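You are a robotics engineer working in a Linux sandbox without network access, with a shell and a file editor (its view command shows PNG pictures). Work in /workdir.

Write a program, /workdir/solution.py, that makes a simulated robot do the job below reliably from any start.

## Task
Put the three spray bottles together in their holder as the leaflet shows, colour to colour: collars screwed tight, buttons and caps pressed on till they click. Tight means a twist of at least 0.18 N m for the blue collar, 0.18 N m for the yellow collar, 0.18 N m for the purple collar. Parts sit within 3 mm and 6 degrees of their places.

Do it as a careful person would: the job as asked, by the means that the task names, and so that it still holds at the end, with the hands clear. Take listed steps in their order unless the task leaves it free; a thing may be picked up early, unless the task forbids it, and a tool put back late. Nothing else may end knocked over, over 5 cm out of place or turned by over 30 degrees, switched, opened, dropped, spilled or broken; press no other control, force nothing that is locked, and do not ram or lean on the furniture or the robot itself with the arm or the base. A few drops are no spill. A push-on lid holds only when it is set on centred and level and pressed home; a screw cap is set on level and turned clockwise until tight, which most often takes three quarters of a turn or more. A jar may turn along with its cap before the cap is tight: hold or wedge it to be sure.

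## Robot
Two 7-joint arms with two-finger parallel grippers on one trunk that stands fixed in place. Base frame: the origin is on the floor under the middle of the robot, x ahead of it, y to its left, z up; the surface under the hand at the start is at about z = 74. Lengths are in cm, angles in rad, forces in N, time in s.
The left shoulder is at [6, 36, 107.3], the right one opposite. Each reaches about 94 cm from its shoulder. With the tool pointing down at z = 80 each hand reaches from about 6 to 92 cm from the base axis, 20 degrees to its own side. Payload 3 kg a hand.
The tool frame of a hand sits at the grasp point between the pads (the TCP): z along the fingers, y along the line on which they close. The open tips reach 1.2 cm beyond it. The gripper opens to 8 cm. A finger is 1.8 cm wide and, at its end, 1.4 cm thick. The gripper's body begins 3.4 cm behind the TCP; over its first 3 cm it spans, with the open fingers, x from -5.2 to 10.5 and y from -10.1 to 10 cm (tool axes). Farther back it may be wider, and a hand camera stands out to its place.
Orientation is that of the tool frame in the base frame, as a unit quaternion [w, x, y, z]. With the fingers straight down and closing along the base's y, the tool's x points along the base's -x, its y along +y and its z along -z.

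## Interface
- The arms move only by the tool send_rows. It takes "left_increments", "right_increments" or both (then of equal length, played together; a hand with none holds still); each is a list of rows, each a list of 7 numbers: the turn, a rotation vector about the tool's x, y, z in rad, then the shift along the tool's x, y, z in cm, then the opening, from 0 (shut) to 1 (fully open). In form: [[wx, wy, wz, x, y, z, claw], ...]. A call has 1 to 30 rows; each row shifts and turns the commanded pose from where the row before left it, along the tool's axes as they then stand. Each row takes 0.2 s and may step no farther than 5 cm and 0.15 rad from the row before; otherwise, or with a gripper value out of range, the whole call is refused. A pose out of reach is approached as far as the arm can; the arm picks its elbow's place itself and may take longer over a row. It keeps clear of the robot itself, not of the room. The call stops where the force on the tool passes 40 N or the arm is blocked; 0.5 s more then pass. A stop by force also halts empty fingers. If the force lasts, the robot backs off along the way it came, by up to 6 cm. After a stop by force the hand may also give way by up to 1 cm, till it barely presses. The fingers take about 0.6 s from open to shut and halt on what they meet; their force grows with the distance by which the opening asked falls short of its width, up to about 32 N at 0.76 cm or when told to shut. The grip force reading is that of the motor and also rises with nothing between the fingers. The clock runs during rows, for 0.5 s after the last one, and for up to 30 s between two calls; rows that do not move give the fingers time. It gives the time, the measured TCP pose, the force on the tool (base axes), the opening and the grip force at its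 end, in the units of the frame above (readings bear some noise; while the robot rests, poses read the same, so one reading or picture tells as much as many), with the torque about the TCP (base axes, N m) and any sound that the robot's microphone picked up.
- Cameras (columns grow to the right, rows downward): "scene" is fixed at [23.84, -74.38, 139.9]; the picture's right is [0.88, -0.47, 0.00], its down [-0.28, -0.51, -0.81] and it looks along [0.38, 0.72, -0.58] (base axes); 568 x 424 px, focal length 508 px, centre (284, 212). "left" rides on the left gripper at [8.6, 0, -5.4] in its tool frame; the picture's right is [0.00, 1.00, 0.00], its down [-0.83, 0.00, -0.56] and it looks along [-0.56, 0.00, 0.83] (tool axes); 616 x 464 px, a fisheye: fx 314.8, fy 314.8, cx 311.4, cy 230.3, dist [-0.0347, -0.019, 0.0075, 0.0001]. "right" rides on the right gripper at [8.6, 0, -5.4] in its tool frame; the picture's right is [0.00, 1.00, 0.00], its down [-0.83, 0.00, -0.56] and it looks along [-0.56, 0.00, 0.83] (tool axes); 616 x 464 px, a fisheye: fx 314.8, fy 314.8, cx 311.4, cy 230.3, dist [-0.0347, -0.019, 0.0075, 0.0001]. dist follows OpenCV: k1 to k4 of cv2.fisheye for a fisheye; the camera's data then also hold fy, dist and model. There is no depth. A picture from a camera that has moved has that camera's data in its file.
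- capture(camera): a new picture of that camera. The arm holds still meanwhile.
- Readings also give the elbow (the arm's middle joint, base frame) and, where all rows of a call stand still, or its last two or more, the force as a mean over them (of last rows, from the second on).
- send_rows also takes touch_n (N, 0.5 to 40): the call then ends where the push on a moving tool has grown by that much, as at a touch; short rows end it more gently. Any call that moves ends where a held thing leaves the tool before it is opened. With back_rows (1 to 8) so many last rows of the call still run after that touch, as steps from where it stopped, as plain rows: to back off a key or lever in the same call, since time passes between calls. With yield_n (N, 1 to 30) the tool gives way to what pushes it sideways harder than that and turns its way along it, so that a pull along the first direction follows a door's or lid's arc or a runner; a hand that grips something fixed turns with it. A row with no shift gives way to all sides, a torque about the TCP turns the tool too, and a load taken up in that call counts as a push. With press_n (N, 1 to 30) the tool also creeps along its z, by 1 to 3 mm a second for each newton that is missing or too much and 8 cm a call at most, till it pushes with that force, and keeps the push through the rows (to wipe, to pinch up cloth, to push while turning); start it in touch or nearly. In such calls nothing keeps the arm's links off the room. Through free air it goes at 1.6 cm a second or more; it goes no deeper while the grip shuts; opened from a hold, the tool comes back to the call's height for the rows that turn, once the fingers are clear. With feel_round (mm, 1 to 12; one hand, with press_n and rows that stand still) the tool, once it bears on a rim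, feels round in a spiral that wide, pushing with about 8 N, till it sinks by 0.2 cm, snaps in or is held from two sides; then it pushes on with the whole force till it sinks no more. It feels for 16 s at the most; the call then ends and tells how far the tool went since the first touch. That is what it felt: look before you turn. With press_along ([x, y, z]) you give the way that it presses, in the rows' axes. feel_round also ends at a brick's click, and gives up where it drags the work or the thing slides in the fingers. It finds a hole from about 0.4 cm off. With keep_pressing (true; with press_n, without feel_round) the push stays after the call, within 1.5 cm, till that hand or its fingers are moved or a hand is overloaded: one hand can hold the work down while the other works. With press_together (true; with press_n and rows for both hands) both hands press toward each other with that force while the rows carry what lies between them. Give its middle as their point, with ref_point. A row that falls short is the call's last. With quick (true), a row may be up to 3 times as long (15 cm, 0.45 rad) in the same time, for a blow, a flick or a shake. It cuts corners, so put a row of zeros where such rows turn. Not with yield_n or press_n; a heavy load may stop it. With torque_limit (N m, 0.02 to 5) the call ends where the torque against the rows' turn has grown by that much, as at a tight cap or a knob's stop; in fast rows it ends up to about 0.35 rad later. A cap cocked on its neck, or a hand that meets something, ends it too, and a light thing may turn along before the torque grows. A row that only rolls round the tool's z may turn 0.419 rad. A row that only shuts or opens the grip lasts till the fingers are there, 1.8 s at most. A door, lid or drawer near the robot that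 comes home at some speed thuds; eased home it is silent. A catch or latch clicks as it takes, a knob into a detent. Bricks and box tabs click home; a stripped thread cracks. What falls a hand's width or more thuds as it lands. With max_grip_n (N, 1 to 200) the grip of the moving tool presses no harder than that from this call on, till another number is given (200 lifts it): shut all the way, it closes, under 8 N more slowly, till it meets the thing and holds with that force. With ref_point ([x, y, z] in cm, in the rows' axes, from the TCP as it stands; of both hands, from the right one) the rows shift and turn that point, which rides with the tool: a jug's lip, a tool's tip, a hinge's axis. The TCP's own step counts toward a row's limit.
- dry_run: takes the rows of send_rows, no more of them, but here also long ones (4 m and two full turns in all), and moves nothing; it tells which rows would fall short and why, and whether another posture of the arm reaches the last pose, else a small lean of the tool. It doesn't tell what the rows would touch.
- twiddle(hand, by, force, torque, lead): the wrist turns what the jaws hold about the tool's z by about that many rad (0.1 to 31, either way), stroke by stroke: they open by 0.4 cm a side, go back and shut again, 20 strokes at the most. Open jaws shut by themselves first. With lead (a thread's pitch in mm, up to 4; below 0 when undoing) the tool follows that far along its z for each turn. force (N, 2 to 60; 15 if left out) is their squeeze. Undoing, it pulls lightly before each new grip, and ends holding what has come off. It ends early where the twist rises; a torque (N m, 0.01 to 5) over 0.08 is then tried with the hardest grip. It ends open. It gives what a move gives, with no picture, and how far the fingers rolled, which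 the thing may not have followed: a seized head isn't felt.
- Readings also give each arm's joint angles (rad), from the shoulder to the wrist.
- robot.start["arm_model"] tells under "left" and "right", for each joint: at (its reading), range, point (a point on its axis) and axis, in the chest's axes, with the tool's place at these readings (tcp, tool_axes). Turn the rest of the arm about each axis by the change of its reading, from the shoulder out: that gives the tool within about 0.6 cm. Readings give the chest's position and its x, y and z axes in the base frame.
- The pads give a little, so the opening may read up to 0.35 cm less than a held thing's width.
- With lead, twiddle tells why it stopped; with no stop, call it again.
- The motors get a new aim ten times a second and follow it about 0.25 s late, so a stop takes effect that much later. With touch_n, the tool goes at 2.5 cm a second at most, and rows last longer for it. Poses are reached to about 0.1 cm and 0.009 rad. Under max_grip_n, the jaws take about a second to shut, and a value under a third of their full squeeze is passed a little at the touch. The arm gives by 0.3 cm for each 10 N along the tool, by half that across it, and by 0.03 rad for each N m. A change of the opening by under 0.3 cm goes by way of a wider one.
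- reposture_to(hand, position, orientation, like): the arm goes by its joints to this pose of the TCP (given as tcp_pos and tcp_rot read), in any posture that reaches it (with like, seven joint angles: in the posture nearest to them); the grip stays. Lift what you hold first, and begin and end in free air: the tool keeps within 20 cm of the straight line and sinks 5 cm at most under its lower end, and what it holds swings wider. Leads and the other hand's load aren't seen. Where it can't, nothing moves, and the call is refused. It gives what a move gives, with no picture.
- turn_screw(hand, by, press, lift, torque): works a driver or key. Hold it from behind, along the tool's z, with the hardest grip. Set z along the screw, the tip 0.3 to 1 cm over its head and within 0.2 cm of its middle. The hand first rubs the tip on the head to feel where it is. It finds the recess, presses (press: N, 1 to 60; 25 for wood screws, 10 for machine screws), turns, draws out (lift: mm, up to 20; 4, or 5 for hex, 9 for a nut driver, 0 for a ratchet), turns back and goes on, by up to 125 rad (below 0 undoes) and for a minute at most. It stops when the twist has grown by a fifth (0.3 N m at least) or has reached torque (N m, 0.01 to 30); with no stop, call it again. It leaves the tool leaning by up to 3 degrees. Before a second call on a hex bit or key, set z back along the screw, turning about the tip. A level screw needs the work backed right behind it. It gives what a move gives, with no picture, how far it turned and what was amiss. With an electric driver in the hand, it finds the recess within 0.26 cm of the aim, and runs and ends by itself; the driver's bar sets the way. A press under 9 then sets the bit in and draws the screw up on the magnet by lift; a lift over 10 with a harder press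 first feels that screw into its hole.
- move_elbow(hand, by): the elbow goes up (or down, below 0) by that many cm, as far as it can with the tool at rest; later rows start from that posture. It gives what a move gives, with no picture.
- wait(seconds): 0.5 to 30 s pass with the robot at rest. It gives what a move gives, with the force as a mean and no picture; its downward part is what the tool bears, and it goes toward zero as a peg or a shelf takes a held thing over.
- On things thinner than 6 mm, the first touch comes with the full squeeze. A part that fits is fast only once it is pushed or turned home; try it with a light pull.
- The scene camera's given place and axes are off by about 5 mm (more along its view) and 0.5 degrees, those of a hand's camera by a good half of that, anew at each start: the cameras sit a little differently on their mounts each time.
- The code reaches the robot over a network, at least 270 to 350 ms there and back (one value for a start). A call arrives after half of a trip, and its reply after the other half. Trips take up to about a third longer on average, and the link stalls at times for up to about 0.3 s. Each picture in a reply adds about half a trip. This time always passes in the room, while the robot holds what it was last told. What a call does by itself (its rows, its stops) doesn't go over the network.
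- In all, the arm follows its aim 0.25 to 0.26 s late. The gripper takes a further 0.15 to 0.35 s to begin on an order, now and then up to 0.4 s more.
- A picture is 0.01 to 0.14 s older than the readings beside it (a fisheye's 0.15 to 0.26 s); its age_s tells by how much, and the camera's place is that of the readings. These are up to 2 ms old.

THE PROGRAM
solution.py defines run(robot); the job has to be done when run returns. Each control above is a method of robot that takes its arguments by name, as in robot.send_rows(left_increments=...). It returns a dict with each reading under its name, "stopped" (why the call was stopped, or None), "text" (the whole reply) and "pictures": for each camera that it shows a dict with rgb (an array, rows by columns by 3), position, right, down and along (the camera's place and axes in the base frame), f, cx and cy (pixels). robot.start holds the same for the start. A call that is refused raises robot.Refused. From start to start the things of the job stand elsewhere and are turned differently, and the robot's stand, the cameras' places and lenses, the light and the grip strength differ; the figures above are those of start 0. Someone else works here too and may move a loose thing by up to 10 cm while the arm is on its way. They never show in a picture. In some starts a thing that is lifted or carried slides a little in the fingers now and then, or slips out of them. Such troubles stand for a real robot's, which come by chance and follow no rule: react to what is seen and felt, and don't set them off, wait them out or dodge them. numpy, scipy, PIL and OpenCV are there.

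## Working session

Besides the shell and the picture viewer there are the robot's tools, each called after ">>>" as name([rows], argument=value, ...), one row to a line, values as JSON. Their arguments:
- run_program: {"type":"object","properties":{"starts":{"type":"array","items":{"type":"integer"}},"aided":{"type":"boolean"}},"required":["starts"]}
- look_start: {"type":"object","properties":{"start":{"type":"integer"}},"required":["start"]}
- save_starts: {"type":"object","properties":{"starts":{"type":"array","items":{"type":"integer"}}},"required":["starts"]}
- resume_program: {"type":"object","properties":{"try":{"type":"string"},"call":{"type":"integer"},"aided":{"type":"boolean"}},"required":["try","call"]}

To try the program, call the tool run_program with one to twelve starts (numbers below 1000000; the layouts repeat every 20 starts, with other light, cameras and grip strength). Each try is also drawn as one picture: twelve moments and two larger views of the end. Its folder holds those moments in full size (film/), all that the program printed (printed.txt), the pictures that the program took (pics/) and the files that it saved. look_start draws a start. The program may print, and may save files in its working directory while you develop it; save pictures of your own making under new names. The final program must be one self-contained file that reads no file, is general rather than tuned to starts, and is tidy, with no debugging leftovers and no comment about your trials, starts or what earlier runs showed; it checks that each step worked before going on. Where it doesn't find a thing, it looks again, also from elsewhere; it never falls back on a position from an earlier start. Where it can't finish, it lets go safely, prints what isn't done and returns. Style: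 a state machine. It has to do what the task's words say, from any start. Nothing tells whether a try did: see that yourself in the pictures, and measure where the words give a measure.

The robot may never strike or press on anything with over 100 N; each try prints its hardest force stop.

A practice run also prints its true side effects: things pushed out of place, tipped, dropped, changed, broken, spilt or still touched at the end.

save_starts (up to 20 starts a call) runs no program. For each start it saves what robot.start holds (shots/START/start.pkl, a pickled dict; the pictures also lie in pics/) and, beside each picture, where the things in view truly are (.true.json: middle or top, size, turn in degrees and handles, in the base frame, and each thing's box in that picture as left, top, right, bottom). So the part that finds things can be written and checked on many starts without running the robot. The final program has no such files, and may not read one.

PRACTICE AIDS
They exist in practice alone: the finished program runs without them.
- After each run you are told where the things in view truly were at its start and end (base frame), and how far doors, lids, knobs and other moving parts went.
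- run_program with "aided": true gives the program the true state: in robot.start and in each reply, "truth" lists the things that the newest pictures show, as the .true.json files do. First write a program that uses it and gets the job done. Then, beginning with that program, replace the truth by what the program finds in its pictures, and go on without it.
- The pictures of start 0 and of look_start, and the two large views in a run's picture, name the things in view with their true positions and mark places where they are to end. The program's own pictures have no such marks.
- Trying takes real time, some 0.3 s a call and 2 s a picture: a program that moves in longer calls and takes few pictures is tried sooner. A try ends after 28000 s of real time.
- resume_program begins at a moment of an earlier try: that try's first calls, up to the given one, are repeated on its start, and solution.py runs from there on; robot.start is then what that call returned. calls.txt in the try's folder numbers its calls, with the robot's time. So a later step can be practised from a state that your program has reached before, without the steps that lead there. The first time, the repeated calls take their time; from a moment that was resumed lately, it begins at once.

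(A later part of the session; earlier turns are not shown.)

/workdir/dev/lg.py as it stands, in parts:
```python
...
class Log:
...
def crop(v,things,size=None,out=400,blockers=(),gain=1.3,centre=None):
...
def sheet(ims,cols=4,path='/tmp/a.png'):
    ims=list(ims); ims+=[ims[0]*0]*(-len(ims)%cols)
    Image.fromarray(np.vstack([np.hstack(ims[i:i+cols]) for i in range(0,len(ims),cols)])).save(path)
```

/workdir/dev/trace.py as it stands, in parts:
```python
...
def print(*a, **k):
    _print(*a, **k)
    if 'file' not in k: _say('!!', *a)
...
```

>>> run_program(starts=[187,183,171,172,173,174,175,176,177,178], aided=true)

```text
start 187: the program ran to its end; ended at 1117 s after 441 calls; force stops 0; side effects: none; picture: runs/030_start187/film.png
truly, at the start (base frame, cm): blue bottle middle [58.4, 17.3, 78.6], turned -176.0 degrees; spray pump middle [61.0, -34.8, 80.9], turned -88.0 degrees; yellow bottle middle [47.2, 9.7, 78.6], turned 9.0 degrees; spray pump middle [61.1, -40.3, 80.9], turned -88.0 degrees; purple bottle middle [59.3, -8.3, 78.6], turned 172.0 degrees; spray pump middle [61.3, -45.8, 80.9], turned -88.0 degrees; blue collar middle [30.5, -16.0, 75.1], turned -163.0 degrees; spray button middle [53.4, -14.8, 74.7], turned 115.0 degrees; blue cap middle [32.7, -23.7, 75.8], turned -132.0 degrees; yellow collar middle [27.5, -7.6, 75.1], turned 80.0 degrees; spray button middle [38.4, -18.6, 74.7], turned 124.0 degrees; yellow cap middle [44.6, -31.7, 75.8], turned 162.0 degrees; purple collar middle [33.1, 1.8, 75.1], turned 13.0 degrees; spray button middle [68.0, -47.7, 74.7], turned -81.0 degrees; purple cap middle [39.6, -44.4, 75.8], turned 151.0 degrees; pump stand middle [61.1, -40.3, 78.8], turned -88.0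 degrees
truly, at the end (base frame, cm): blue bottle middle [43.8, -3.5, 79.4], turned 180.0 degrees; spray pump middle [43.8, -12.0, 81.2], turned -55.0 degrees; yellow bottle middle [43.7, -12.0, 79.4], turned 0.0 degrees; spray pump middle [43.8, -3.5, 81.2], turned -47.0 degrees; purple bottle middle [43.8, -20.5, 79.4], turned 179.0 degrees; blue collar middle [43.8, -3.5, 83.9], turned -176.0 degrees; spray button middle [43.8, -3.5, 86.6], turned 27.0 degrees; blue cap middle [43.8, -3.5, 86.4], turned -109.0 degrees; yellow collar middle [43.7, -12.0, 83.9], turned -68.0 degrees; spray button middle [43.8, -12.0, 86.6], turned 58.0 degrees; yellow cap middle [43.7, -12.0, 86.4], turned 162.0 degrees; purple collar middle [43.8, -20.5, 83.9], turned -57.0 degrees; purple cap middle [43.8, -20.5, 86.4], turned -177.0 degrees; pump stand middle [61.1, -40.3, 78.8], turned -88.0 degrees
approach: the yellow collar is not where it was seen
all three bottles are put together

start 183: the program ran to its end; ended at 898 s after 351 calls; force stops 0; side effects: none; picture: runs/030_start183/film.png
truly, at the start (base frame, cm): blue bottle middle [51.7, -7.2, 78.6], turned 50.0 degrees; spray pump middle [49.4, -31.3, 80.9], turned -77.0 degrees; yellow bottle middle [59.1, -20.3, 78.6], turned 39.0 degrees; spray pump middle [50.6, -36.6, 80.9], turned -77.0 degrees; purple bottle middle [38.9, 10.4, 78.6], turned 85.0 degrees; spray pump middle [51.8, -42.0, 80.9], turned -77.0 degrees; blue collar middle [35.9, -13.2, 75.1], turned -55.0 degrees; spray button middle [25.1, -52.6, 74.7], turned -174.0 degrees; blue cap middle [61.3, -30.2, 75.8], turned 43.0 degrees; yellow collar middle [31.5, 1.6, 75.1], turned 40.0 degrees; spray button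 middle [54.0, -48.9, 74.7], turned 29.0 degrees; yellow cap middle [32.9, -51.3, 75.8], turned -46.0 degrees; purple collar middle [27.3, 11.2, 75.1], turned 134.0 degrees; spray button middle [39.7, -43.2, 74.7], turned 8.0 degrees; purple cap middle [38.4, -28.3, 75.8], turned -38.0 degrees; pump stand middle [50.6, -36.6, 78.8], turned -77.0 degrees
truly, at the end (base frame, cm): blue bottle middle [43.8, -3.5, 79.4], turned 88.0 degrees; yellow bottle middle [43.8, -12.0, 79.4], turned 89.0 degrees; spray pump middle [43.7, -20.5, 81.2], turned -58.0 degrees; purple bottle middle [43.8, -20.5, 79.4], turned 89.0 degrees; spray pump middle [43.8, -12.0, 81.2], turned -46.0 degrees; blue collar middle [43.8, -3.5, 83.9], turned -117.0 degrees; blue cap middle [43.8, -3.5, 86.4], turned -50.0 degrees; yellow collar middle [43.8, -12.0, 83.9], turned 26.0 degrees; yellow cap middle [43.8, -12.0, 86.4], turned 53.0 degrees; purple collar middle [43.8, -20.5, 83.9], turned -105.0 degrees; spray button middle [43.8, -3.6, 86.6], turned 64.0 degrees; purple cap middle [43.8, -20.5, 86.4], turned -38.0 degrees; blue sock peg middle [51.4, 53.7, 78.8], turned -90.0 degrees; blue sock peg middle [51.4, 49.1, 78.8], turned -90.0 degrees; yellow sock peg middle [51.4, 58.3, 78.8], turned -90.0 degrees; dryer arm middle [42.5, 55.4, 75.9], turned -90.0 degrees
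all three bottles are put together

start 171: the program ran to its end; ended at 988 s after 377 calls; force stops 0; side effects: none; picture: runs/030_start171/film.png
truly, at the start (base frame, cm): blue bottle middle [51.5, 29.0, 78.6], turned -145.0 degrees; spray pump middle [49.1, -30.0, 80.9], turned -115.0 degrees; yellow bottle middle [43.5, 13.9, 78.6], turned 138.0 degrees; spray pump middle [46.8, -34.9, 80.9], turned -115.0 degrees; purple bottle middle [34.1, 13.1, 78.6], turned 48.0 degrees; spray pump middle [44.4, -39.9, 80.9], turned -115.0 degrees; blue collar middle [41.0, 22.4, 75.1], turned -21.0 degrees; spray button middle [55.3, 5.7, 74.7], turned -50.0 degrees; blue cap middle [57.8, -20.1, 75.8], turned 4.0 degrees; yellow collar middle [67.4, 11.7, 75.1], turned -27.0 degrees; spray button middle [32.5, -3.9, 74.7], turned 67.0 degrees; yellow cap middle [34.7, -14.4, 75.8], turned -154.0 degrees; purple collar middle [38.9, 38.7, 75.1], turned 44.0 degrees; spray button middle [53.5, -4.7, 74.7], turned -95.0 degrees; purple cap middle [68.1, -13.9, 75.8], turned -53.0 degrees; blue sock peg middle [56.4, 59.1, 78.8], turned -90.0 degrees
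truly, at the end (base frame, cm): blue bottle middle [48.8, 6.5, 79.4], turned 179.0 degrees; spray pump middle [48.8, -2.1, 81.2], turned -78.0 degrees; yellow bottle middle [48.8, -2.0, 79.4], turned 89.0 degrees; purple bottle middle [48.8, -10.5, 79.4], turned -2.0 degrees; spray pump middle [48.9, -10.5, 81.2], turned -79.0 degrees; blue collar middle [48.8, 6.5, 83.9], turned -44.0 degrees; spray button middle [48.9, -10.5, 86.6], turned 85.0 degrees; blue cap middle [48.8, 6.5, 86.4], turned 48.0 degrees; yellow collar middle [48.8, -2.0, 83.9], turned -66.0 degrees; spray button middle [48.8, -2.1, 86.6], turned -157.0 degrees; yellow cap middle [48.8, -2.0, 86.4], turned -153.0 degrees; purple collar middle [48.8, -10.5, 83.9], turned -16.0 degrees; purple cap middle [48.8, -10.5, 86.4], turned -45.0 degrees; dryer arm middle [42.7, 65.4, 75.9], turned -90.0 degrees; pump stand middle [46.7, -35.0, 78.8], turned -115.0 degrees; dryer arm middle [37.9, 65.4, 75.9], turned -90.0 degrees
all three bottles are put together

start 172: the program ran to its end; ended at 981 s after 414 calls; force stops 0; side effects: none; picture: runs/030_start172/film.png
truly, at the start (base frame, cm): blue bottle middle [41.8, 3.5, 78.6], turned 70.0 degrees; spray pump middle [53.9, -30.0, 80.9], turned -87.0 degrees; yellow bottle middle [58.2, 11.5, 78.6], turned -130.0 degrees; spray pump middle [54.2, -35.5, 80.9], turned -87.0 degrees; purple bottle middle [37.6, 26.4, 78.6], turned 57.0 degrees; spray pump middle [54.5, -41.0, 80.9], turned -87.0 degrees; blue collar middle [54.4, -4.1, 75.1], turned 161.0 degrees; spray button middle [41.2, -17.9, 74.7], turned 88.0 degrees; blue cap middle [58.6, -20.3, 75.8], turned 110.0 degrees; yellow collar middle [38.6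, 18.9, 75.1], turned -152.0 degrees; spray button middle [42.3, -43.8, 74.7], turned -79.0 degrees; yellow cap middle [45.2, -29.7, 75.8], turned 161.0 degrees; purple collar middle [34.5, -13.2, 75.1], turned 74.0 degrees; spray button middle [32.0, -31.6, 74.7], turned 99.0 degrees; purple cap middle [40.9, -37.7, 75.8], turned -165.0 degrees; pump stand middle [54.2, -35.5, 78.8], turned -87.0 degrees
truly, at the end (base frame, cm): blue bottle middle [48.9, 1.5, 79.4], turned 90.0 degrees; spray pump middle [48.9, 1.5, 81.2], turned -53.0 degrees; yellow bottle middle [48.8, -7.0, 79.4], turned -91.0 degrees; spray pump middle [48.8, -7.0, 81.2], turned -54.0 degrees; purple bottle middle [48.8, -15.5, 79.4], turned -1.0 degrees; spray pump middle [48.7, -15.5, 81.2], turned -70.0 degrees; blue collar middle [48.9, 1.5, 83.9], turned -175.0 degrees; spray button middle [48.8, -7.0, 86.6], turned 33.0 degrees; blue cap middle [48.9, 1.5, 86.4], turned 143.0 degrees; yellow collar middle [48.8, -7.0, 83.9], turned 170.0 degrees; spray button middle [48.9, 1.5, 86.6], turned -80.0 degrees; yellow cap middle [48.8, -7.0, 86.4], turned -157.0 degrees; purple collar middle [48.8, -15.5, 83.9], turned 138.0 degrees; spray button middle [48.7, -15.5, 86.6], turned 122.0 degrees; purple cap middle [48.8, -15.5, 86.4], turned -146.0 degrees; dryer arm middle [42.7, 60.4, 75.9], turned -90.0 degrees
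all three bottles are put together

start 173: the program ran to its end; ended at 946 s after 365 calls; force stops 0; side effects: none; picture: runs/030_start173/film.png
truly, at the start (base frame, cm): blue bottle middle [58.6, 36.7, 78.6], turned 85.0 degrees; spray pump middle [66.2, -28.1, 80.9], turned -70.0 degrees; yellow bottle middle [82.0, 16.1, 78.6], turned -49.0 degrees; spray pump middle [68.0, -33.3, 80.9], turned -70.0 degrees; purple bottle middle [60.6, 25.4, 78.6], turned -2.0 degrees; spray pump middle [69.9, -38.5, 80.9], turned -70.0 degrees; blue collar middle [40.2, 15.5, 75.1], turned -95.0 degrees; spray button middle [43.1, -33.0, 74.7], turned 16.0 degrees; blue cap middle [36.5, -21.3, 75.8], turned -40.0 degrees; yellow collar middle [45.2, 0.3, 75.1], turned 172.0 degrees; spray button middle [43.5, -38.4, 74.7], turned 105.0 degrees; yellow cap middle [56.5, -38.2, 75.8], turned 103.0 degrees; purple collar middle [67.1, 4.3, 75.1], turned 102.0 degrees; spray button middle [47.9, -12.1, 74.7], turned -93.0 degrees; purple cap middle [46.8, 7.4, 75.8], turned 41.0 degrees; pump stand middle [68.0, -33.3, 78.8], turned -70.0 degrees
truly, at the end (base frame, cm): blue bottle middle [53.8, 1.5, 79.4], turned 89.0 degrees; spray pump middle [53.8, -15.5, 81.2], turned -61.0 degrees; yellow bottle middle [53.8, -7.0, 79.4], turned -91.0 degrees; purple bottle middle [53.8, -15.5, 79.4], turned -91.0 degrees; spray pump middle [53.8, -7.0, 81.2], turned -45.0 degrees; blue collar middle [53.8, 1.5, 83.9], turned 177.0 degrees; blue cap middle [53.8, 1.5, 86.4], turned -164.0 degrees; yellow collar middle [53.8, -7.0, 83.9], turned -171.0 degrees; spray button middle [53.8, -7.0, 86.6], turned 140.0 degrees; yellow cap middle [53.8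, -7.0, 86.4], turned 128.0 degrees; purple collar middle [53.8, -15.5, 83.9], turned 76.0 degrees; spray button middle [53.8, -15.5, 86.6], turned -137.0 degrees; purple cap middle [53.8, -15.5, 86.4], turned 76.0 degrees; dryer arm middle [42.9, 60.5, 75.9], turned -90.0 degrees; dryer arm middle [38.1, 60.5, 75.9], turned -90.0 degrees; dryer arm middle [47.7, 60.5, 75.9], turned -90.0 degrees
all three bottles are put together

start 174: the program ran to its end; ended at 900 s after 371 calls; force stops 0; side effects: none; picture: runs/030_start174/film.png
truly, at the start (base frame, cm): blue bottle middle [47.6, 25.8, 78.6], turned 138.0 degrees; spray pump middle [60.1, -19.1, 80.9], turned -109.0 degrees; yellow bottle middle [28.7, 11.4, 78.6], turned -128.0 degrees; spray pump middle [58.3, -24.3, 80.9], turned -109.0 degrees; purple bottle middle [51.2, 5.1, 78.6], turned -114.0 degrees; spray pump middle [56.5, -29.5, 80.9], turned -109.0 degrees; blue collar middle [62.7, 4.3, 75.1], turned -161.0 degrees; spray button middle [59.2, -9.9, 74.7], turned 135.0 degrees; blue cap middle [34.8, -25.4, 75.8], turned -44.0 degrees; yellow collar middle [33.2, 32.2, 75.1], turned 2.0 degrees; spray button middle [33.2, -11.3, 74.7], turned -13.0 degrees; yellow cap middle [27.6, -25.4, 75.8], turned 29.0 degrees; purple collar middle [35.1, -3.4, 75.1], turned 62.0 degrees; spray button middle [35.0, -16.5, 74.7], turned 4.0 degrees; purple cap middle [53.3, -4.0, 75.8], turned -161.0 degrees; yellow sock peg middle [56.2, 64.1, 78.8], turned -90.0 degrees
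truly, at the end (base frame, cm): blue bottle middle [43.8, 11.5, 79.4], turned 90.0 degrees; spray pump middle [43.8, 11.5, 81.2], turned -80.0 degrees; yellow bottle middle [43.8, 3.0, 79.4], turned 179.0 degrees; purple bottle middle [43.8, -5.6, 79.4], turned 180.0 degrees; blue collar middle [43.8, 11.5, 83.9], turned -140.0 degrees; spray button middle [43.8, -5.6, 86.6], turned 134.0 degrees; blue cap middle [43.8, 11.5, 86.4], turned -11.0 degrees; yellow collar middle [43.8, 3.0, 83.9], turned -42.0 degrees; spray button middle [43.8, 11.5, 86.6], turned 22.0 degrees; yellow cap middle [43.8, 3.0, 86.4], turned 40.0 degrees; purple collar middle [43.8, -5.6, 83.9], turned 14.0 degrees; spray button middle [43.9, 3.0, 86.6], turned 18.0 degrees; purple cap middle [43.8, -5.6, 86.4], turned 109.0 degrees; blue sock peg middle [51.4, 64.1, 78.8], turned -90.0 degrees; yellow sock peg middle [56.2, 64.1, 78.8], turned -90.0 degrees; blue sock peg middle [51.4, 68.7, 78.8], turned -90.0 degrees
all three bottles are put together

start 175: the program ran to its end; ended at 870 s after 343 calls; force stops 0; side effects: none; picture: runs/030_start175/film.png
truly, at the start (base frame, cm): blue bottle middle [47.5, 18.2, 78.6], turned -134.0 degrees; spray pump middle [64.4, -40.3, 80.9], turned -84.0 degrees; yellow bottle middle [72.6, -7.8, 78.6], turned 78.0 degrees; spray pump middle [65.0, -45.7, 80.9], turned -84.0 degrees; purple bottle middle [53.4, 7.0, 78.6], turned -163.0 degrees; spray pump middle [65.6, -51.2, 80.9], turned -84.0 degrees; blue collar middle [48.2, -5.9, 75.1], turned -104.0 degrees; spray button middle [53.0, 0.0, 74.7], turned 94.0 degrees; blue cap middle [54.7, -54.3, 75.8], turned -36.0 degrees; yellow collar middle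 [73.0, 5.4, 75.1], turned 61.0 degrees; spray button middle [49.7, -16.1, 74.7], turned 102.0 degrees; yellow cap middle [48.8, -33.7, 75.8], turned 83.0 degrees; purple collar middle [61.5, 20.3, 75.1], turned 12.0 degrees; spray button middle [74.4, -21.1, 74.7], turned 65.0 degrees; purple cap middle [50.3, -28.1, 75.8], turned -93.0 degrees; pump stand middle [65.0, -45.7, 78.8], turned -84.0 degrees
truly, at the end (base frame, cm): blue bottle middle [58.8, -3.5, 79.4], turned -92.0 degrees; yellow bottle middle [58.8, -12.0, 79.4], turned 89.0 degrees; spray pump middle [58.8, -12.0, 81.2], turned -58.0 degrees; purple bottle middle [58.8, -20.5, 79.4], turned 179.0 degrees; spray pump middle [58.9, -20.6, 81.2], turned -59.0 degrees; blue collar middle [58.8, -3.5, 83.9], turned -95.0 degrees; blue cap middle [58.8, -3.5, 86.4], turned 25.0 degrees; yellow collar middle [58.8, -12.0, 83.9], turned 34.0 degrees; spray button middle [58.8, -12.0, 86.6], turned 115.0 degrees; yellow cap middle [58.8, -12.0, 86.4], turned 83.0 degrees; purple collar middle [58.8, -20.5, 83.9], turned -25.0 degrees; spray button middle [58.8, -3.5, 86.6], turned 80.0 degrees; purple cap middle [58.8, -20.5, 86.4], turned -81.0 degrees; dryer arm middle [43.1, 55.4, 75.9], turned -90.0 degrees; dryer arm middle [47.9, 55.4, 75.9], turned -90.0 degrees; dryer arm middle [52.7, 55.4, 75.9], turned -90.0 degrees
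all three bottles are put together

start 176: the program ran to its end; ended at 1008 s after 399 calls; force stops 0; side effects: none; picture: runs/030_start176/film.png
truly, at the start (base frame, cm): blue bottle middle [39.1, 35.8, 78.6], turned 2.0 degrees; spray pump middle [41.8, -21.2, 80.9], turned -60.0 degrees; yellow bottle middle [47.0, 30.6, 78.6], turned 49.0 degrees; spray pump middle [44.5, -25.9, 80.9], turned -60.0 degrees; purple bottle middle [32.7, 23.5, 78.6], turned 106.0 degrees; spray pump middle [47.3, -30.7, 80.9], turned -60.0 degrees; blue collar middle [33.0, 13.4, 75.1], turned -89.0 degrees; spray button middle [39.0, -4.9, 74.7], turned 30.0 degrees; blue cap middle [64.3, -36.1, 75.8], turned -4.0 degrees; yellow collar middle [35.1, 43.7, 75.1], turned 71.0 degrees; spray button middle [37.7, 14.1, 74.7], turned -3.0 degrees; yellow cap middle [72.1, -18.2, 75.8], turned -150.0 degrees; purple collar middle [51.9, 45.1, 75.1], turned 79.0 degrees; spray button middle [33.0, 7.1, 74.7], turned 36.0 degrees; purple cap middle [58.6, -21.1, 75.8], turned 81.0 degrees; spray leaflet middle [69.7, 14.2, 87.3], turned -101.0 degrees
truly, at the end (base frame, cm): blue bottle middle [43.9, 11.5, 79.4], turned 0.0 degrees; spray pump middle [43.8, 11.5, 81.2], turned -37.0 degrees; yellow bottle middle [53.9, 1.2, 76.1], turned -172.0 degrees; spray pump middle [54.1, -0.5, 76.1], turned -172.0 degrees; purple bottle middle [43.8, -5.5, 79.4], turned 90.0 degrees; spray pump middle [43.9, -5.5, 81.2], turned -37.0 degrees; blue collar middle [43.9, 11.5, 83.9], turned -72.0 degrees; spray button middle [54.9, -5.8, 76.1], turned 8.0 degrees; blue cap middle [43.9, 11.5, 86.4], turned 124.0 degrees; yellow collar middle [54.5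, -3.3, 76.1], turned -172.0 degrees; spray button middle [43.9, -5.5, 86.6], turned -147.0 degrees; yellow cap middle [54.8, -5.7, 76.1], turned 8.0 degrees; purple collar middle [43.8, -5.5, 83.9], turned 18.0 degrees; spray button middle [43.8, 11.5, 86.6], turned 23.0 degrees; purple cap middle [43.8, -5.5, 86.4], turned 71.0 degrees; blue sock peg middle [51.4, 64.1, 78.8], turned -90.0 degrees
not done: cap of the yellow bottle: it clicked, but is not seen in its place

start 177: the program ran to its end; ended at 879 s after 349 calls; force stops 0; side effects: none; picture: runs/030_start177/film.png
truly, at the start (base frame, cm): blue bottle middle [58.9, 23.9, 78.6], turned 38.0 degrees; spray pump middle [70.0, -25.7, 80.9], turned -91.0 degrees; yellow bottle middle [66.6, 14.6, 78.6], turned -104.0 degrees; spray pump middle [69.9, -31.2, 80.9], turned -91.0 degrees; purple bottle middle [66.8, 22.8, 78.6], turned 126.0 degrees; spray pump middle [69.8, -36.7, 80.9], turned -91.0 degrees; blue collar middle [65.2, -6.2, 75.1], turned -151.0 degrees; spray button middle [72.1, -15.6, 74.7], turned -165.0 degrees; blue cap middle [72.1, -6.9, 75.8], turned 84.0 degrees; yellow collar middle [53.0, -2.1, 75.1], turned 67.0 degrees; spray button middle [48.4, -14.5, 74.7], turned 112.0 degrees; yellow cap middle [54.4, -31.9, 75.8], turned -21.0 degrees; purple collar middle [78.4, 35.8, 75.1], turned 52.0 degrees; spray button middle [43.0, -12.1, 74.7], turned 131.0 degrees; purple cap middle [64.8, -17.0, 75.8], turned 23.0 degrees; pump stand middle [69.9, -31.2, 78.8], turned -91.0 degrees
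truly, at the end (base frame, cm): blue bottle middle [58.8, 6.5, 79.4], turned -1.0 degrees; yellow bottle middle [58.8, -2.0, 79.4], turned -91.0 degrees; spray pump middle [58.8, 6.5, 81.2], turned -56.0 degrees; purple bottle middle [58.8, -10.6, 79.4], turned 90.0 degrees; spray pump middle [58.9, -2.0, 81.2], turned -66.0 degrees; blue collar middle [58.8, 6.5, 83.9], turned -109.0 degrees; spray button middle [58.8, -10.5, 86.6], turned -62.0 degrees; blue cap middle [58.8, 6.5, 86.4], turned 96.0 degrees; yellow collar middle [58.8, -2.0, 83.9], turned 9.0 degrees; spray button middle [58.8, 6.5, 86.6], turned 89.0 degrees; yellow cap middle [58.8, -2.0, 86.4], turned 3.0 degrees; purple collar middle [58.7, -10.6, 83.9], turned -4.0 degrees; spray button middle [58.9, -2.0, 86.6], turned -128.0 degrees; purple cap middle [58.7, -10.6, 86.4], turned -22.0 degrees; peg stand middle [68.8, 66.0, 77.4], turned -90.0 degrees; pump stand middle [69.9, -31.2, 78.8], turned -91.0 degrees
all three bottles are put together

start 178: the program ran to its end; ended at 915 s after 360 calls; force stops 0; side effects: none; picture: runs/030_start178/film.png
truly, at the start (base frame, cm): blue bottle middle [55.2, 51.9, 78.6], turned -138.0 degrees; spray pump middle [53.1, -18.2, 80.9], turned -85.0 degrees; yellow bottle middle [56.9, 44.4, 78.6], turned 126.0 degrees; spray pump middle [53.6, -23.6, 80.9], turned -85.0 degrees; purple bottle middle [64.4, 24.0, 78.6], turned -97.0 degrees; spray pump middle [54.0, -29.1, 80.9], turned -85.0 degrees; blue collar middle [69.3, 7.0, 75.1], turned -24.0 degrees; spray button middle [64.1, -14.2, 74.7], turned -67.0 degrees; blue cap middle [40.3, -29.5, 75.8], turned -39.0 degrees; yellow collar middle [37.9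, 30.8, 75.1], turned 130.0 degrees; spray button middle [49.0, -37.8, 74.7], turned -133.0 degrees; yellow cap middle [60.3, -2.3, 75.8], turned 126.0 degrees; purple collar middle [48.4, 19.7, 75.1], turned 48.0 degrees; spray button middle [70.2, 0.7, 74.7], turned 138.0 degrees; purple cap middle [39.0, -19.9, 75.8], turned 60.0 degrees; pump stand middle [53.6, -23.6, 78.8], turned -85.0 degrees
truly, at the end (base frame, cm): blue bottle middle [53.8, 11.5, 79.4], turned 179.0 degrees; spray pump middle [53.8, 11.5, 81.2], turned -65.0 degrees; yellow bottle middle [53.7, 3.1, 79.4], turned 0.0 degrees; spray pump middle [53.9, -5.5, 81.2], turned -68.0 degrees; purple bottle middle [53.8, -5.5, 79.4], turned 179.0 degrees; spray pump middle [53.8, 3.1, 81.2], turned -56.0 degrees; blue collar middle [53.8, 11.5, 83.9], turned -39.0 degrees; blue cap middle [53.8, 11.5, 86.4], turned -31.0 degrees; yellow collar middle [53.7, 3.1, 83.9], turned -98.0 degrees; spray button middle [53.9, -5.5, 86.6], turned -2.0 degrees; yellow cap middle [53.7, 3.1, 86.4], turned -8.0 degrees; purple collar middle [53.8, -5.5, 83.9], turned 14.0 degrees; spray button middle [53.8, 11.5, 86.6], turned 139.0 degrees; purple cap middle [53.8, -5.5, 86.4], turned -34.0 degrees; dryer arm middle [42.9, 70.4, 75.9], turned -90.0 degrees; blue sock peg middle [61.4, 64.1, 78.8], turned -90.0 degrees
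all three bottles are put together
```

```bash
cd /workdir; n=$(grep -n "CHOOSE \[('cap', 'yellow')" runs/030_start176/trace.txt | head -1 | cut -d: -f1); sed -n "$n,+62p" runs/030_start176/trace.txt | cut -c1-230
```

```text
CHOOSE [('cap', 'yellow')] cpu 61
   fetching yellow cap [ 72.07 -18.26  74.  ] cost 0.02 right yaw 0.78 pitch 0.0 home True at [ 72.07 -18.26  76.6 ]
APPROACH [('cap', 'yellow')] cpu 61
   r344 t=907.2 n=2 p=[43.73 11.7  99.11] y=1.18 pt=-0.00 w=4.15 f=[ 1.1 -0.8 -0.2] mz=0.01 q35=1.2,-0.6
   r345 t=914.1 n=16 p=[ 72.17 -17.9   83.39] y=0.79 pt=-0.01 w=4.15 f=[-0.1  0.4  0.7] mz=-0.02 q35=-0.2,0.2
   look #82 call 346 TRUE [72.1, -18.2, 75.8] foot 74.0 yaw -150.0 tilt 0
   resight [ 72.09 -18.22  74.  ] off [0.01 0.05 0.  ] tilt 0.00 sup [0.77]
GRASP [('cap', 'yellow')] cpu 61
   r347 t=918.2 n=7 p=[ 72.01 -18.42  76.99] y=0.78 pt=0.00 w=4.15 f=[ 0.4  0.3 -0.3] mz=-0.01 q35=-0.1,0.2 touch_n=4
   r348 t=919.2 n=1 p=[ 72.13 -18.19  76.64] y=0.79 pt=0.00 w=4.15 f=[-0.1 -0.7 -0.4] mz=0.03 q35=-0.1,0.2 touch_n=4
   r349 t=921.4 n=2 p=[ 72.13 -18.2   76.63] y=0.79 pt=0.00 w=2.97 f=[-0.7 -0.5  0. ] mz=-0.01 q35=-0.1,0.2
CARRY [('cap', 'yellow')] cpu 61
   r350 t=924.4 n=10 p=[ 72.12 -18.11  91.65] y=0.79 pt=0.00 w=2.97 f=[-0.1 -0.7  0.2] mz=-0.02 q35=-0.2,0.1
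   r351 t=931.2 n=30 p=[46.06  1.35 92.68] y=0.96 pt=0.00 w=2.97 f=[-0.6 -0.8  0.1] mz=0.02 q35=-0.0,0.0
   r352 t=932.6 n=3 p=[43.83  2.98 91.89] y=0.98 pt=-0.00 w=2.97 f=[-0.6  0.   0.2] mz=0.01 q35=0.0,0.0
SEAT [('cap', 'yellow')] cpu 61
   look #83 call 353 TRUE [43.8, 2.9, 91.0] foot 89.2 yaw -139.0 tilt 0 DIN [-0.05  0.01  0.09]
   held [43.75  2.82 89.26] tilt 0.002 off [-0.03 -0.03 -0.03] sup 0.61
   held [43.75  2.82 89.26] tilt 0.002 off [-0.03 -0.03 -0.03] sup 0.61
   sight_seat [43.81  2.94 84.5 ] err [ 0.05  0.11 -4.76]
   r354 t=936.0 n=5 p=[43.87  3.05 88.25] y=0.98 pt=-0.00 w=2.97 f=[-0.6  1.1  0.3] mz=-0.01 q35=-0.0,0.0 touch_n=4
   look #84 call 355 TRUE [43.8, 3.0, 87.4] foot 85.5 yaw -139.0 tilt 0 DIN [-0.01  0.05  0.05]
   held [43.78  2.93 85.63] tilt 0.003 off [-0.05 -0.04 -0.03] sup 0.59
   sight_seat [43.8   2.94 84.5 ] err [ 0.02  0.02 -1.13]
   align home 87.12
   r356 t=939.1 n=8 p=[43.85  3.1  87.3 ] y=0.98 pt=-0.00 w=2.97 f=[ 0.2  0.1 -0.2] mz=-0.03 q35=-0.0,0.0 touch_n=8 heard: snap TOUCH
RELEASE [('cap', 'yellow')] cpu 62
   r357 t=940.7 n=2 p=[43.86  3.1  87.31] y=0.98 pt=-0.00 w=4.07 f=[ 0.5  0.1 -1.1] mz=0.0 q35=-0.0,0.0
   r358 t=942.2 n=3 p=[43.83  3.09 91.27] y=0.98 pt=-0.00 w=4.07 f=[-0.3  0.1  0.7] mz=-0.02 q35=-0.0,0.0
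   look #85 call 359 TRUE [44.0, 2.7, 88.7] foot 86.7 yaw -139.0 tilt 6
   top_sits False yellow cap rise -0.08 tilt 0.020 sup 0.31
   r360 t=943.9 n=1 p=[43.77  3.03 94.13] y=0.98 pt=-0.00 w=4.07 f=[-0.1 -0.2  0.5] mz=0.0 q35=-0.0,0.0
   r361 t=945.6 n=4 p=[44.6   4.13 93.97] y=1.00 pt=0.31 w=7.98 f=[-0.9  0.1  0.1] mz=-0.02 q35=-0.0,-0.0
   MOVED {'name': 'yellow bottle', 'centre': [53.9, 1.2, 76.1], 'size': [4.2, 4.2, 9.2], 'yaw': -172.0, 'tilt': 90, 'foot_top_z': [74.0, 78.2]} [[47.0, 30.6, 78.6], [43.7, 2.9, 83.7], [43.8, 3.0, 82.1]]
   MOVED {'name': 'spray pump', 'centre': [54.1, -0.5, 76.1], 'size': [2.3, 2.3, 10.8], 'yaw': -172.0, 'tilt': 90, 'foot_top_z': [74.5, 77.7]} [[41.8, -21.2, 80.9], [44.5, -25.9, 80.9], [47.3, -30.7, 80.9]]
   MOVED {'name': 'spray button', 'centre': [54.9, -5.8, 76.1], 'size': [1.5, 1.5, 1.5], 'yaw': 8.0, 'tilt': 90, 'foot_top_z': [75.1, 77.1]} [[39.0, -4.9, 74.7], [37.7, 14.1, 74.7], [33.0, 7.1, 74.7]]
   MOVED {'name': 'yellow collar', 'centre': [54.5, -3.3, 76.1], 'size': [3.5, 3.5, 2.3], 'yaw': -172.0, 'tilt': 90, 'foot_top_z': [74.3, 77.9]} [[35.1, 43.7, 75.1], [43.7, 2.8, 89.8], [43.6, 3.1, 85.8]]
   MOVED {'name': 'yellow cap', 'centre': [54.8, -5.7, 76.1], 'size': [3.1, 3.1, 3.7], 'yaw': 8.0, 'tilt': 90, 'foot_top_z': [73.9, 78.3]} [[72.1, -18.2, 75.8], [43.8, 2.9, 91.0], [43.8, 3.0, 87.4]]
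   look #86 call 362 TRUE [54.8, -5.7, 76.1] foot 73.9 yaw 8.0 tilt 90
   top_sits False yellow cap rise -0.02 tilt 0.015 sup 0.43
   r363 t=949.8 n=13 p=[42.87  3.81 94.12] y=2.41 pt=0.31 w=7.98 f=[-0.2 -0.1  1.5] mz=0.0 q35=0.1,-0.4
   look #87 call 364 TRUE [54.8, -5.7, 76.1] foot 73.9 yaw 8.0 tilt 90
   top_sits False yellow cap rise -0.10 tilt 0.002 sup 0.27
CHOOSE [('cap', 'purple')] cpu 63
   fetching purple cap [ 58.65 -21.16  74.  ] cost 0.03 right yaw 1.11 pitch 0.0 home True at [ 58.65 -21.16  76.6 ]
APPROACH [('cap', 'purple')] cpu 63
   r365 t=954.2 n=14 p=[ 58.54 -21.36  83.59] y=1.11 pt=-0.00 w=4.17 f=[-0.2  0.2  0.9] mz=-0.02 q35=-0.2,0.1
   look #88 call 366 TRUE [58.6, -21.1, 75.8] foot 74.0 yaw 81.0 tilt 0
   resight [ 58.64 -21.18  74.  ] off [-0.02 -0.01 -0.  ] tilt 0.00 sup [0.92]
GRASP [('cap', 'purple')] cpu 63
   r367 t=958.3 n=8 p=[ 58.55 -20.92  76.65] y=1.11 pt=0.00 w=4.17 f=[ 0.3 -0.2  1. ] mz=0.0 q35=-0.1,0.2 touch_n=4
   r368 t=959.4 n=1 p=[ 58.64 -21.1   76.61] y=1.11 pt=0.00 w=4.17 f=[ 0.3 -0.1 -0.1] mz=-0.02 q35=-0.1,0.2 touch_n=4
   r369 t=961.1 n=2 p=[ 58.64 -21.12  76.62] y=1.12 pt=0.00 w=2.99 f=[-0.4 -0.1  0.8] mz=-0.04 q35=-0.1,0.2
CARRY [('cap', 'purple')] cpu 63
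   r370 t=962.4 n=2 p=[ 58.63 -21.2   79.55] y=1.12 pt=0.00 w=2.99 f=[-0.6  0.2  0.2] mz=0.01 q35=-0.1,0.1
   r371 t=968.9 n=28 p=[44.04 -5.55 92.1 ] y=0.99 pt=-0.00 w=2.98 f=[-0.6 -0.2  0.8] mz=0.0 q35=-0.1,0.0
SEAT [('cap', 'purple')] cpu 63
   look #89 call 372 TRUE [44.0, -5.6, 91.2] foot 89.3 yaw 71.0 tilt 0 DIN [-0.04 -0.    0.03]
   held [43.95 -5.65 89.41] tilt 0.006 off [-0.02 -0.02 -0.03] sup 0.58
   held [43.95 -5.65 89.41] tilt 0.006 off [-0.02 -0.02 -0.03] sup 0.58
   sight_seat [43.77 -5.54 84.5 ] err [-0.17  0.11 -4.91]
   r373 t=972.6 n=5 p=[43.74 -5.49 88.07] y=0.98 pt=0.00 w=2.98 f=[-0.1  0.3  0.3] mz=0.0 q35=-0.1,0.0 touch_n=4
   look #90 call 374 TRUE [43.7, -5.5, 87.2] foot 85.4 yaw 71.0 tilt 0 DIN [-0.07  0.04  0.08]
```

View /workdir/runs/030_start176/film.png

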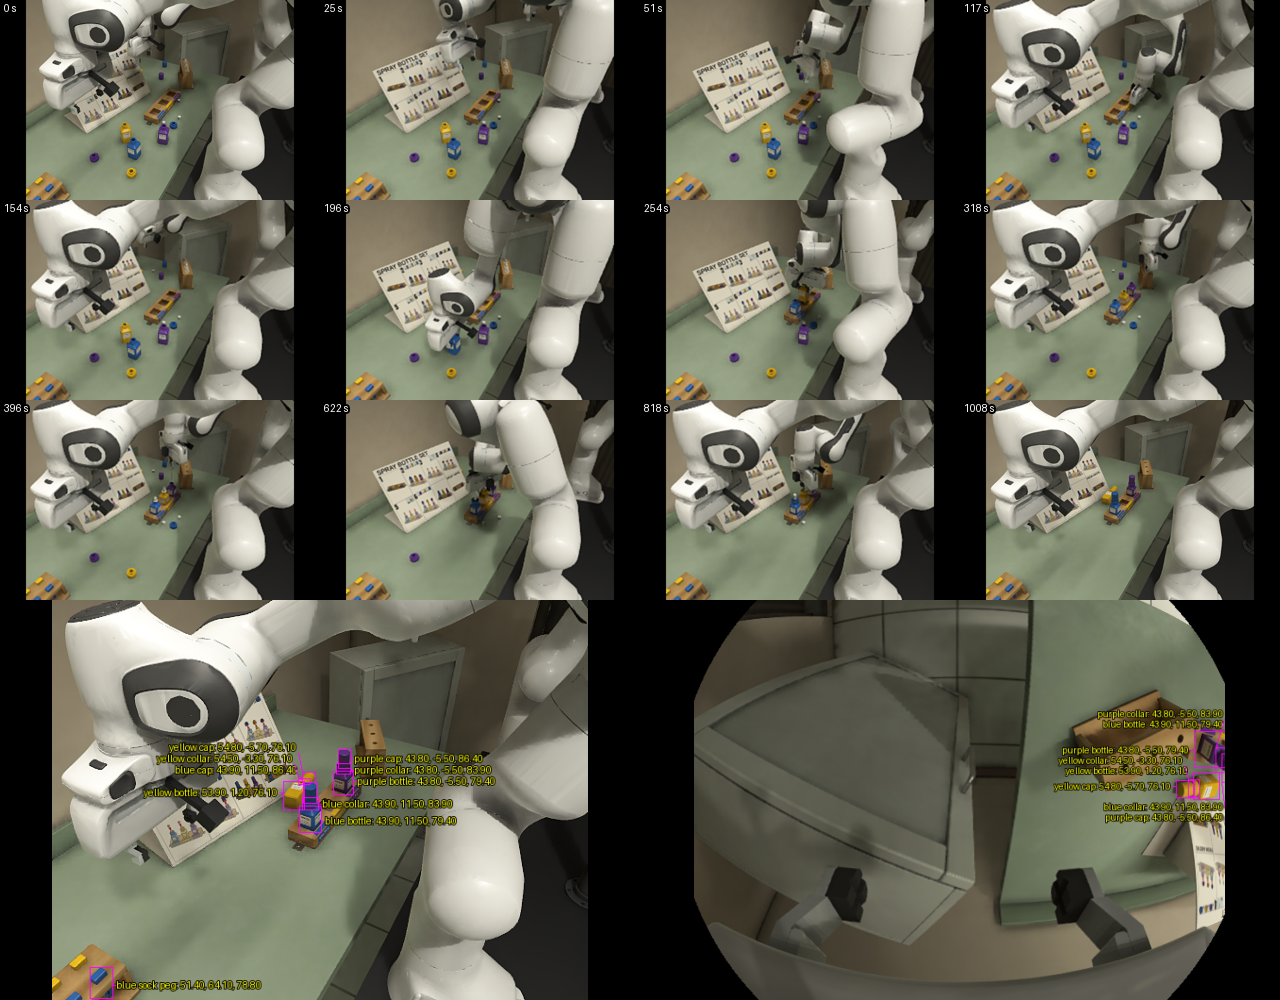

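```bash
cd /workdir; for r in 020_start36 021_start36 025_start116 009_start16; do echo == $r; grep -nE "^!!|MOVED" runs/$r/trace.txt | cut -c1-200 | head -12; done; ls runs/030_start176 runs/020_start36
```

```text
== 020_start36
102:   MOVED {'name': 'spray button', 'centre': [71.5, 49.9, 74.7], 'size': [1.5, 1.5, 1.5], 'yaw': 19.0, 'tilt': 0, 'foot_top_z': [74.0, 75.5]} [[39.0, -4.9, 74.7], [37.7, 14.1, 74.7], [33.0, 7.1, 74
122:!! carry: the blue bottle has left the fingers
128:   MOVED {'name': 'blue bottle', 'centre': [36.3, 40.9, 76.8], 'size': [4.2, 4.2, 9.2], 'yaw': -69.0, 'tilt': 79, 'foot_top_z': [73.9, 79.8]} [[39.1, 35.8, 78.6]]
129:   MOVED {'name': 'yellow collar', 'centre': [34.4, 45.1, 75.1], 'size': [3.5, 3.5, 2.3], 'yaw': 79.0, 'tilt': 0, 'foot_top_z': [74.0, 76.3]} [[35.1, 43.7, 75.1]]
381:!! approach: the yellow collar is not where it was seen
399:!! grasp: the hand met something on its way down
411:!! grasp: the hand met something on its way down
423:!! grasp: the hand met something on its way down
431:   MOVED {'name': 'blue bottle', 'centre': [35.7, 40.0, 76.8], 'size': [4.2, 4.2, 9.2], 'yaw': -74.0, 'tilt': 80, 'foot_top_z': [73.9, 79.6]} [[39.1, 35.8, 78.6], [36.3, 40.9, 76.8]]
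442:   MOVED {'name': 'blue bottle', 'centre': [37.0, 39.5, 76.1], 'size': [4.2, 4.2, 9.2], 'yaw': 74.0, 'tilt': 90, 'foot_top_z': [74.0, 78.2]} [[39.1, 35.8, 78.6], [36.3, 40.9, 76.8], [35.7, 40.0, 7
630:   MOVED {'name': 'spray pump', 'centre': [34.6, 8.0, 76.1], 'size': [2.3, 2.3, 10.8], 'yaw': -176.0, 'tilt': 90, 'foot_top_z': [74.5, 77.7]} [[41.8, -21.2, 80.9], [44.5, -25.9, 80.9], [47.3, -30.
631:   MOVED {'name': 'yellow bottle', 'centre': [34.8, 6.2, 76.1], 'size': [4.2, 4.2, 9.2], 'yaw': 94.0, 'tilt': 90, 'foot_top_z': [74.0, 78.2]} [[47.0, 30.6, 78.6], [43.7, 2.9, 84.0], [43.8, 3.0, 82
== 021_start36
== 025_start116
74:   MOVED {'name': 'spray button', 'centre': [67.5, -25.7, 74.7], 'size': [1.5, 1.5, 1.5], 'yaw': 62.0, 'tilt': 0, 'foot_top_z': [74.0, 75.5]} [[39.0, -4.9, 74.7], [37.7, 14.1, 74.7], [33.0, 7.1, 74
664:!! all three bottles are put together
== 009_start16
runs/020_start36:
calls.txt
film
film.png
log.pkl
pics
printed.txt
solution.py
trace.txt

runs/030_start176:
calls.txt
film
film.png
log.pkl
pics
printed.txt
solution.py
trace.txtgrep: runs/021_start36/trace.txt: No such file or directory
grep: runs/009_start16/trace.txt: No such file or directory
```

```bash
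cd /workdir; cat > /tmp/v.py <<'EOF'
import sys; sys.path.insert(0,'/workdir/dev')
from lg import *
L=Log('030_start176')
sheet([crop(L[i],[],size=s,out=420,centre=c) for i,s,c in((83,170,(43.8,3,86)),(84,170,(43.8,3,84)),(85,170,(43.8,3,85)),(86,220,(46,3,80)),(81,170,(43.8,11.5,85)),(87,220,(46,3,80)))],3)
for i in (83,84,85,86):
    print(i,[(t['name'],t['centre'],t['yaw'],t['tilt']) for t in L[i].truth if 'yellow' in t['name'] or abs(t['centre'][1]-3)<1])
EOF
python /tmp/v.py
```

```text
83 [('yellow bottle', [43.8, 3.0, 79.4], 0.0, 0), ('spray pump', [43.7, 3.0, 81.2], -37.0, 0), ('spray button', [43.7, 3.0, 86.6], 156.0, 0), ('yellow collar', [43.8, 3.0, 83.9], -2.0, 0), ('yellow cap', [43.8, 2.9, 91.0], -139.0, 0)]
84 [('yellow bottle', [43.8, 3.0, 79.4], 0.0, 0), ('spray pump', [43.7, 3.0, 81.2], -37.0, 0), ('spray button', [43.7, 3.0, 86.6], 156.0, 0), ('yellow collar', [43.8, 3.0, 83.9], -2.0, 0), ('yellow cap', [43.8, 3.0, 87.4], -139.0, 0)]
85 [('yellow bottle', [43.4, 3.3, 81.8], 0.0, 6), ('spray pump', [43.5, 3.1, 83.6], -37.0, 6), ('spray button', [43.9, 2.7, 88.9], 156.0, 6), ('yellow collar', [43.8, 2.9, 86.3], -2.0, 6), ('yellow cap', [44.0, 2.7, 88.7], -139.0, 6)]
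86 [('yellow bottle', [53.9, 1.2, 76.1], -172.0, 90), ('yellow collar', [54.5, -3.3, 76.1], -172.0, 90), ('yellow cap', [54.8, -5.7, 76.1], 8.0, 90)]
```

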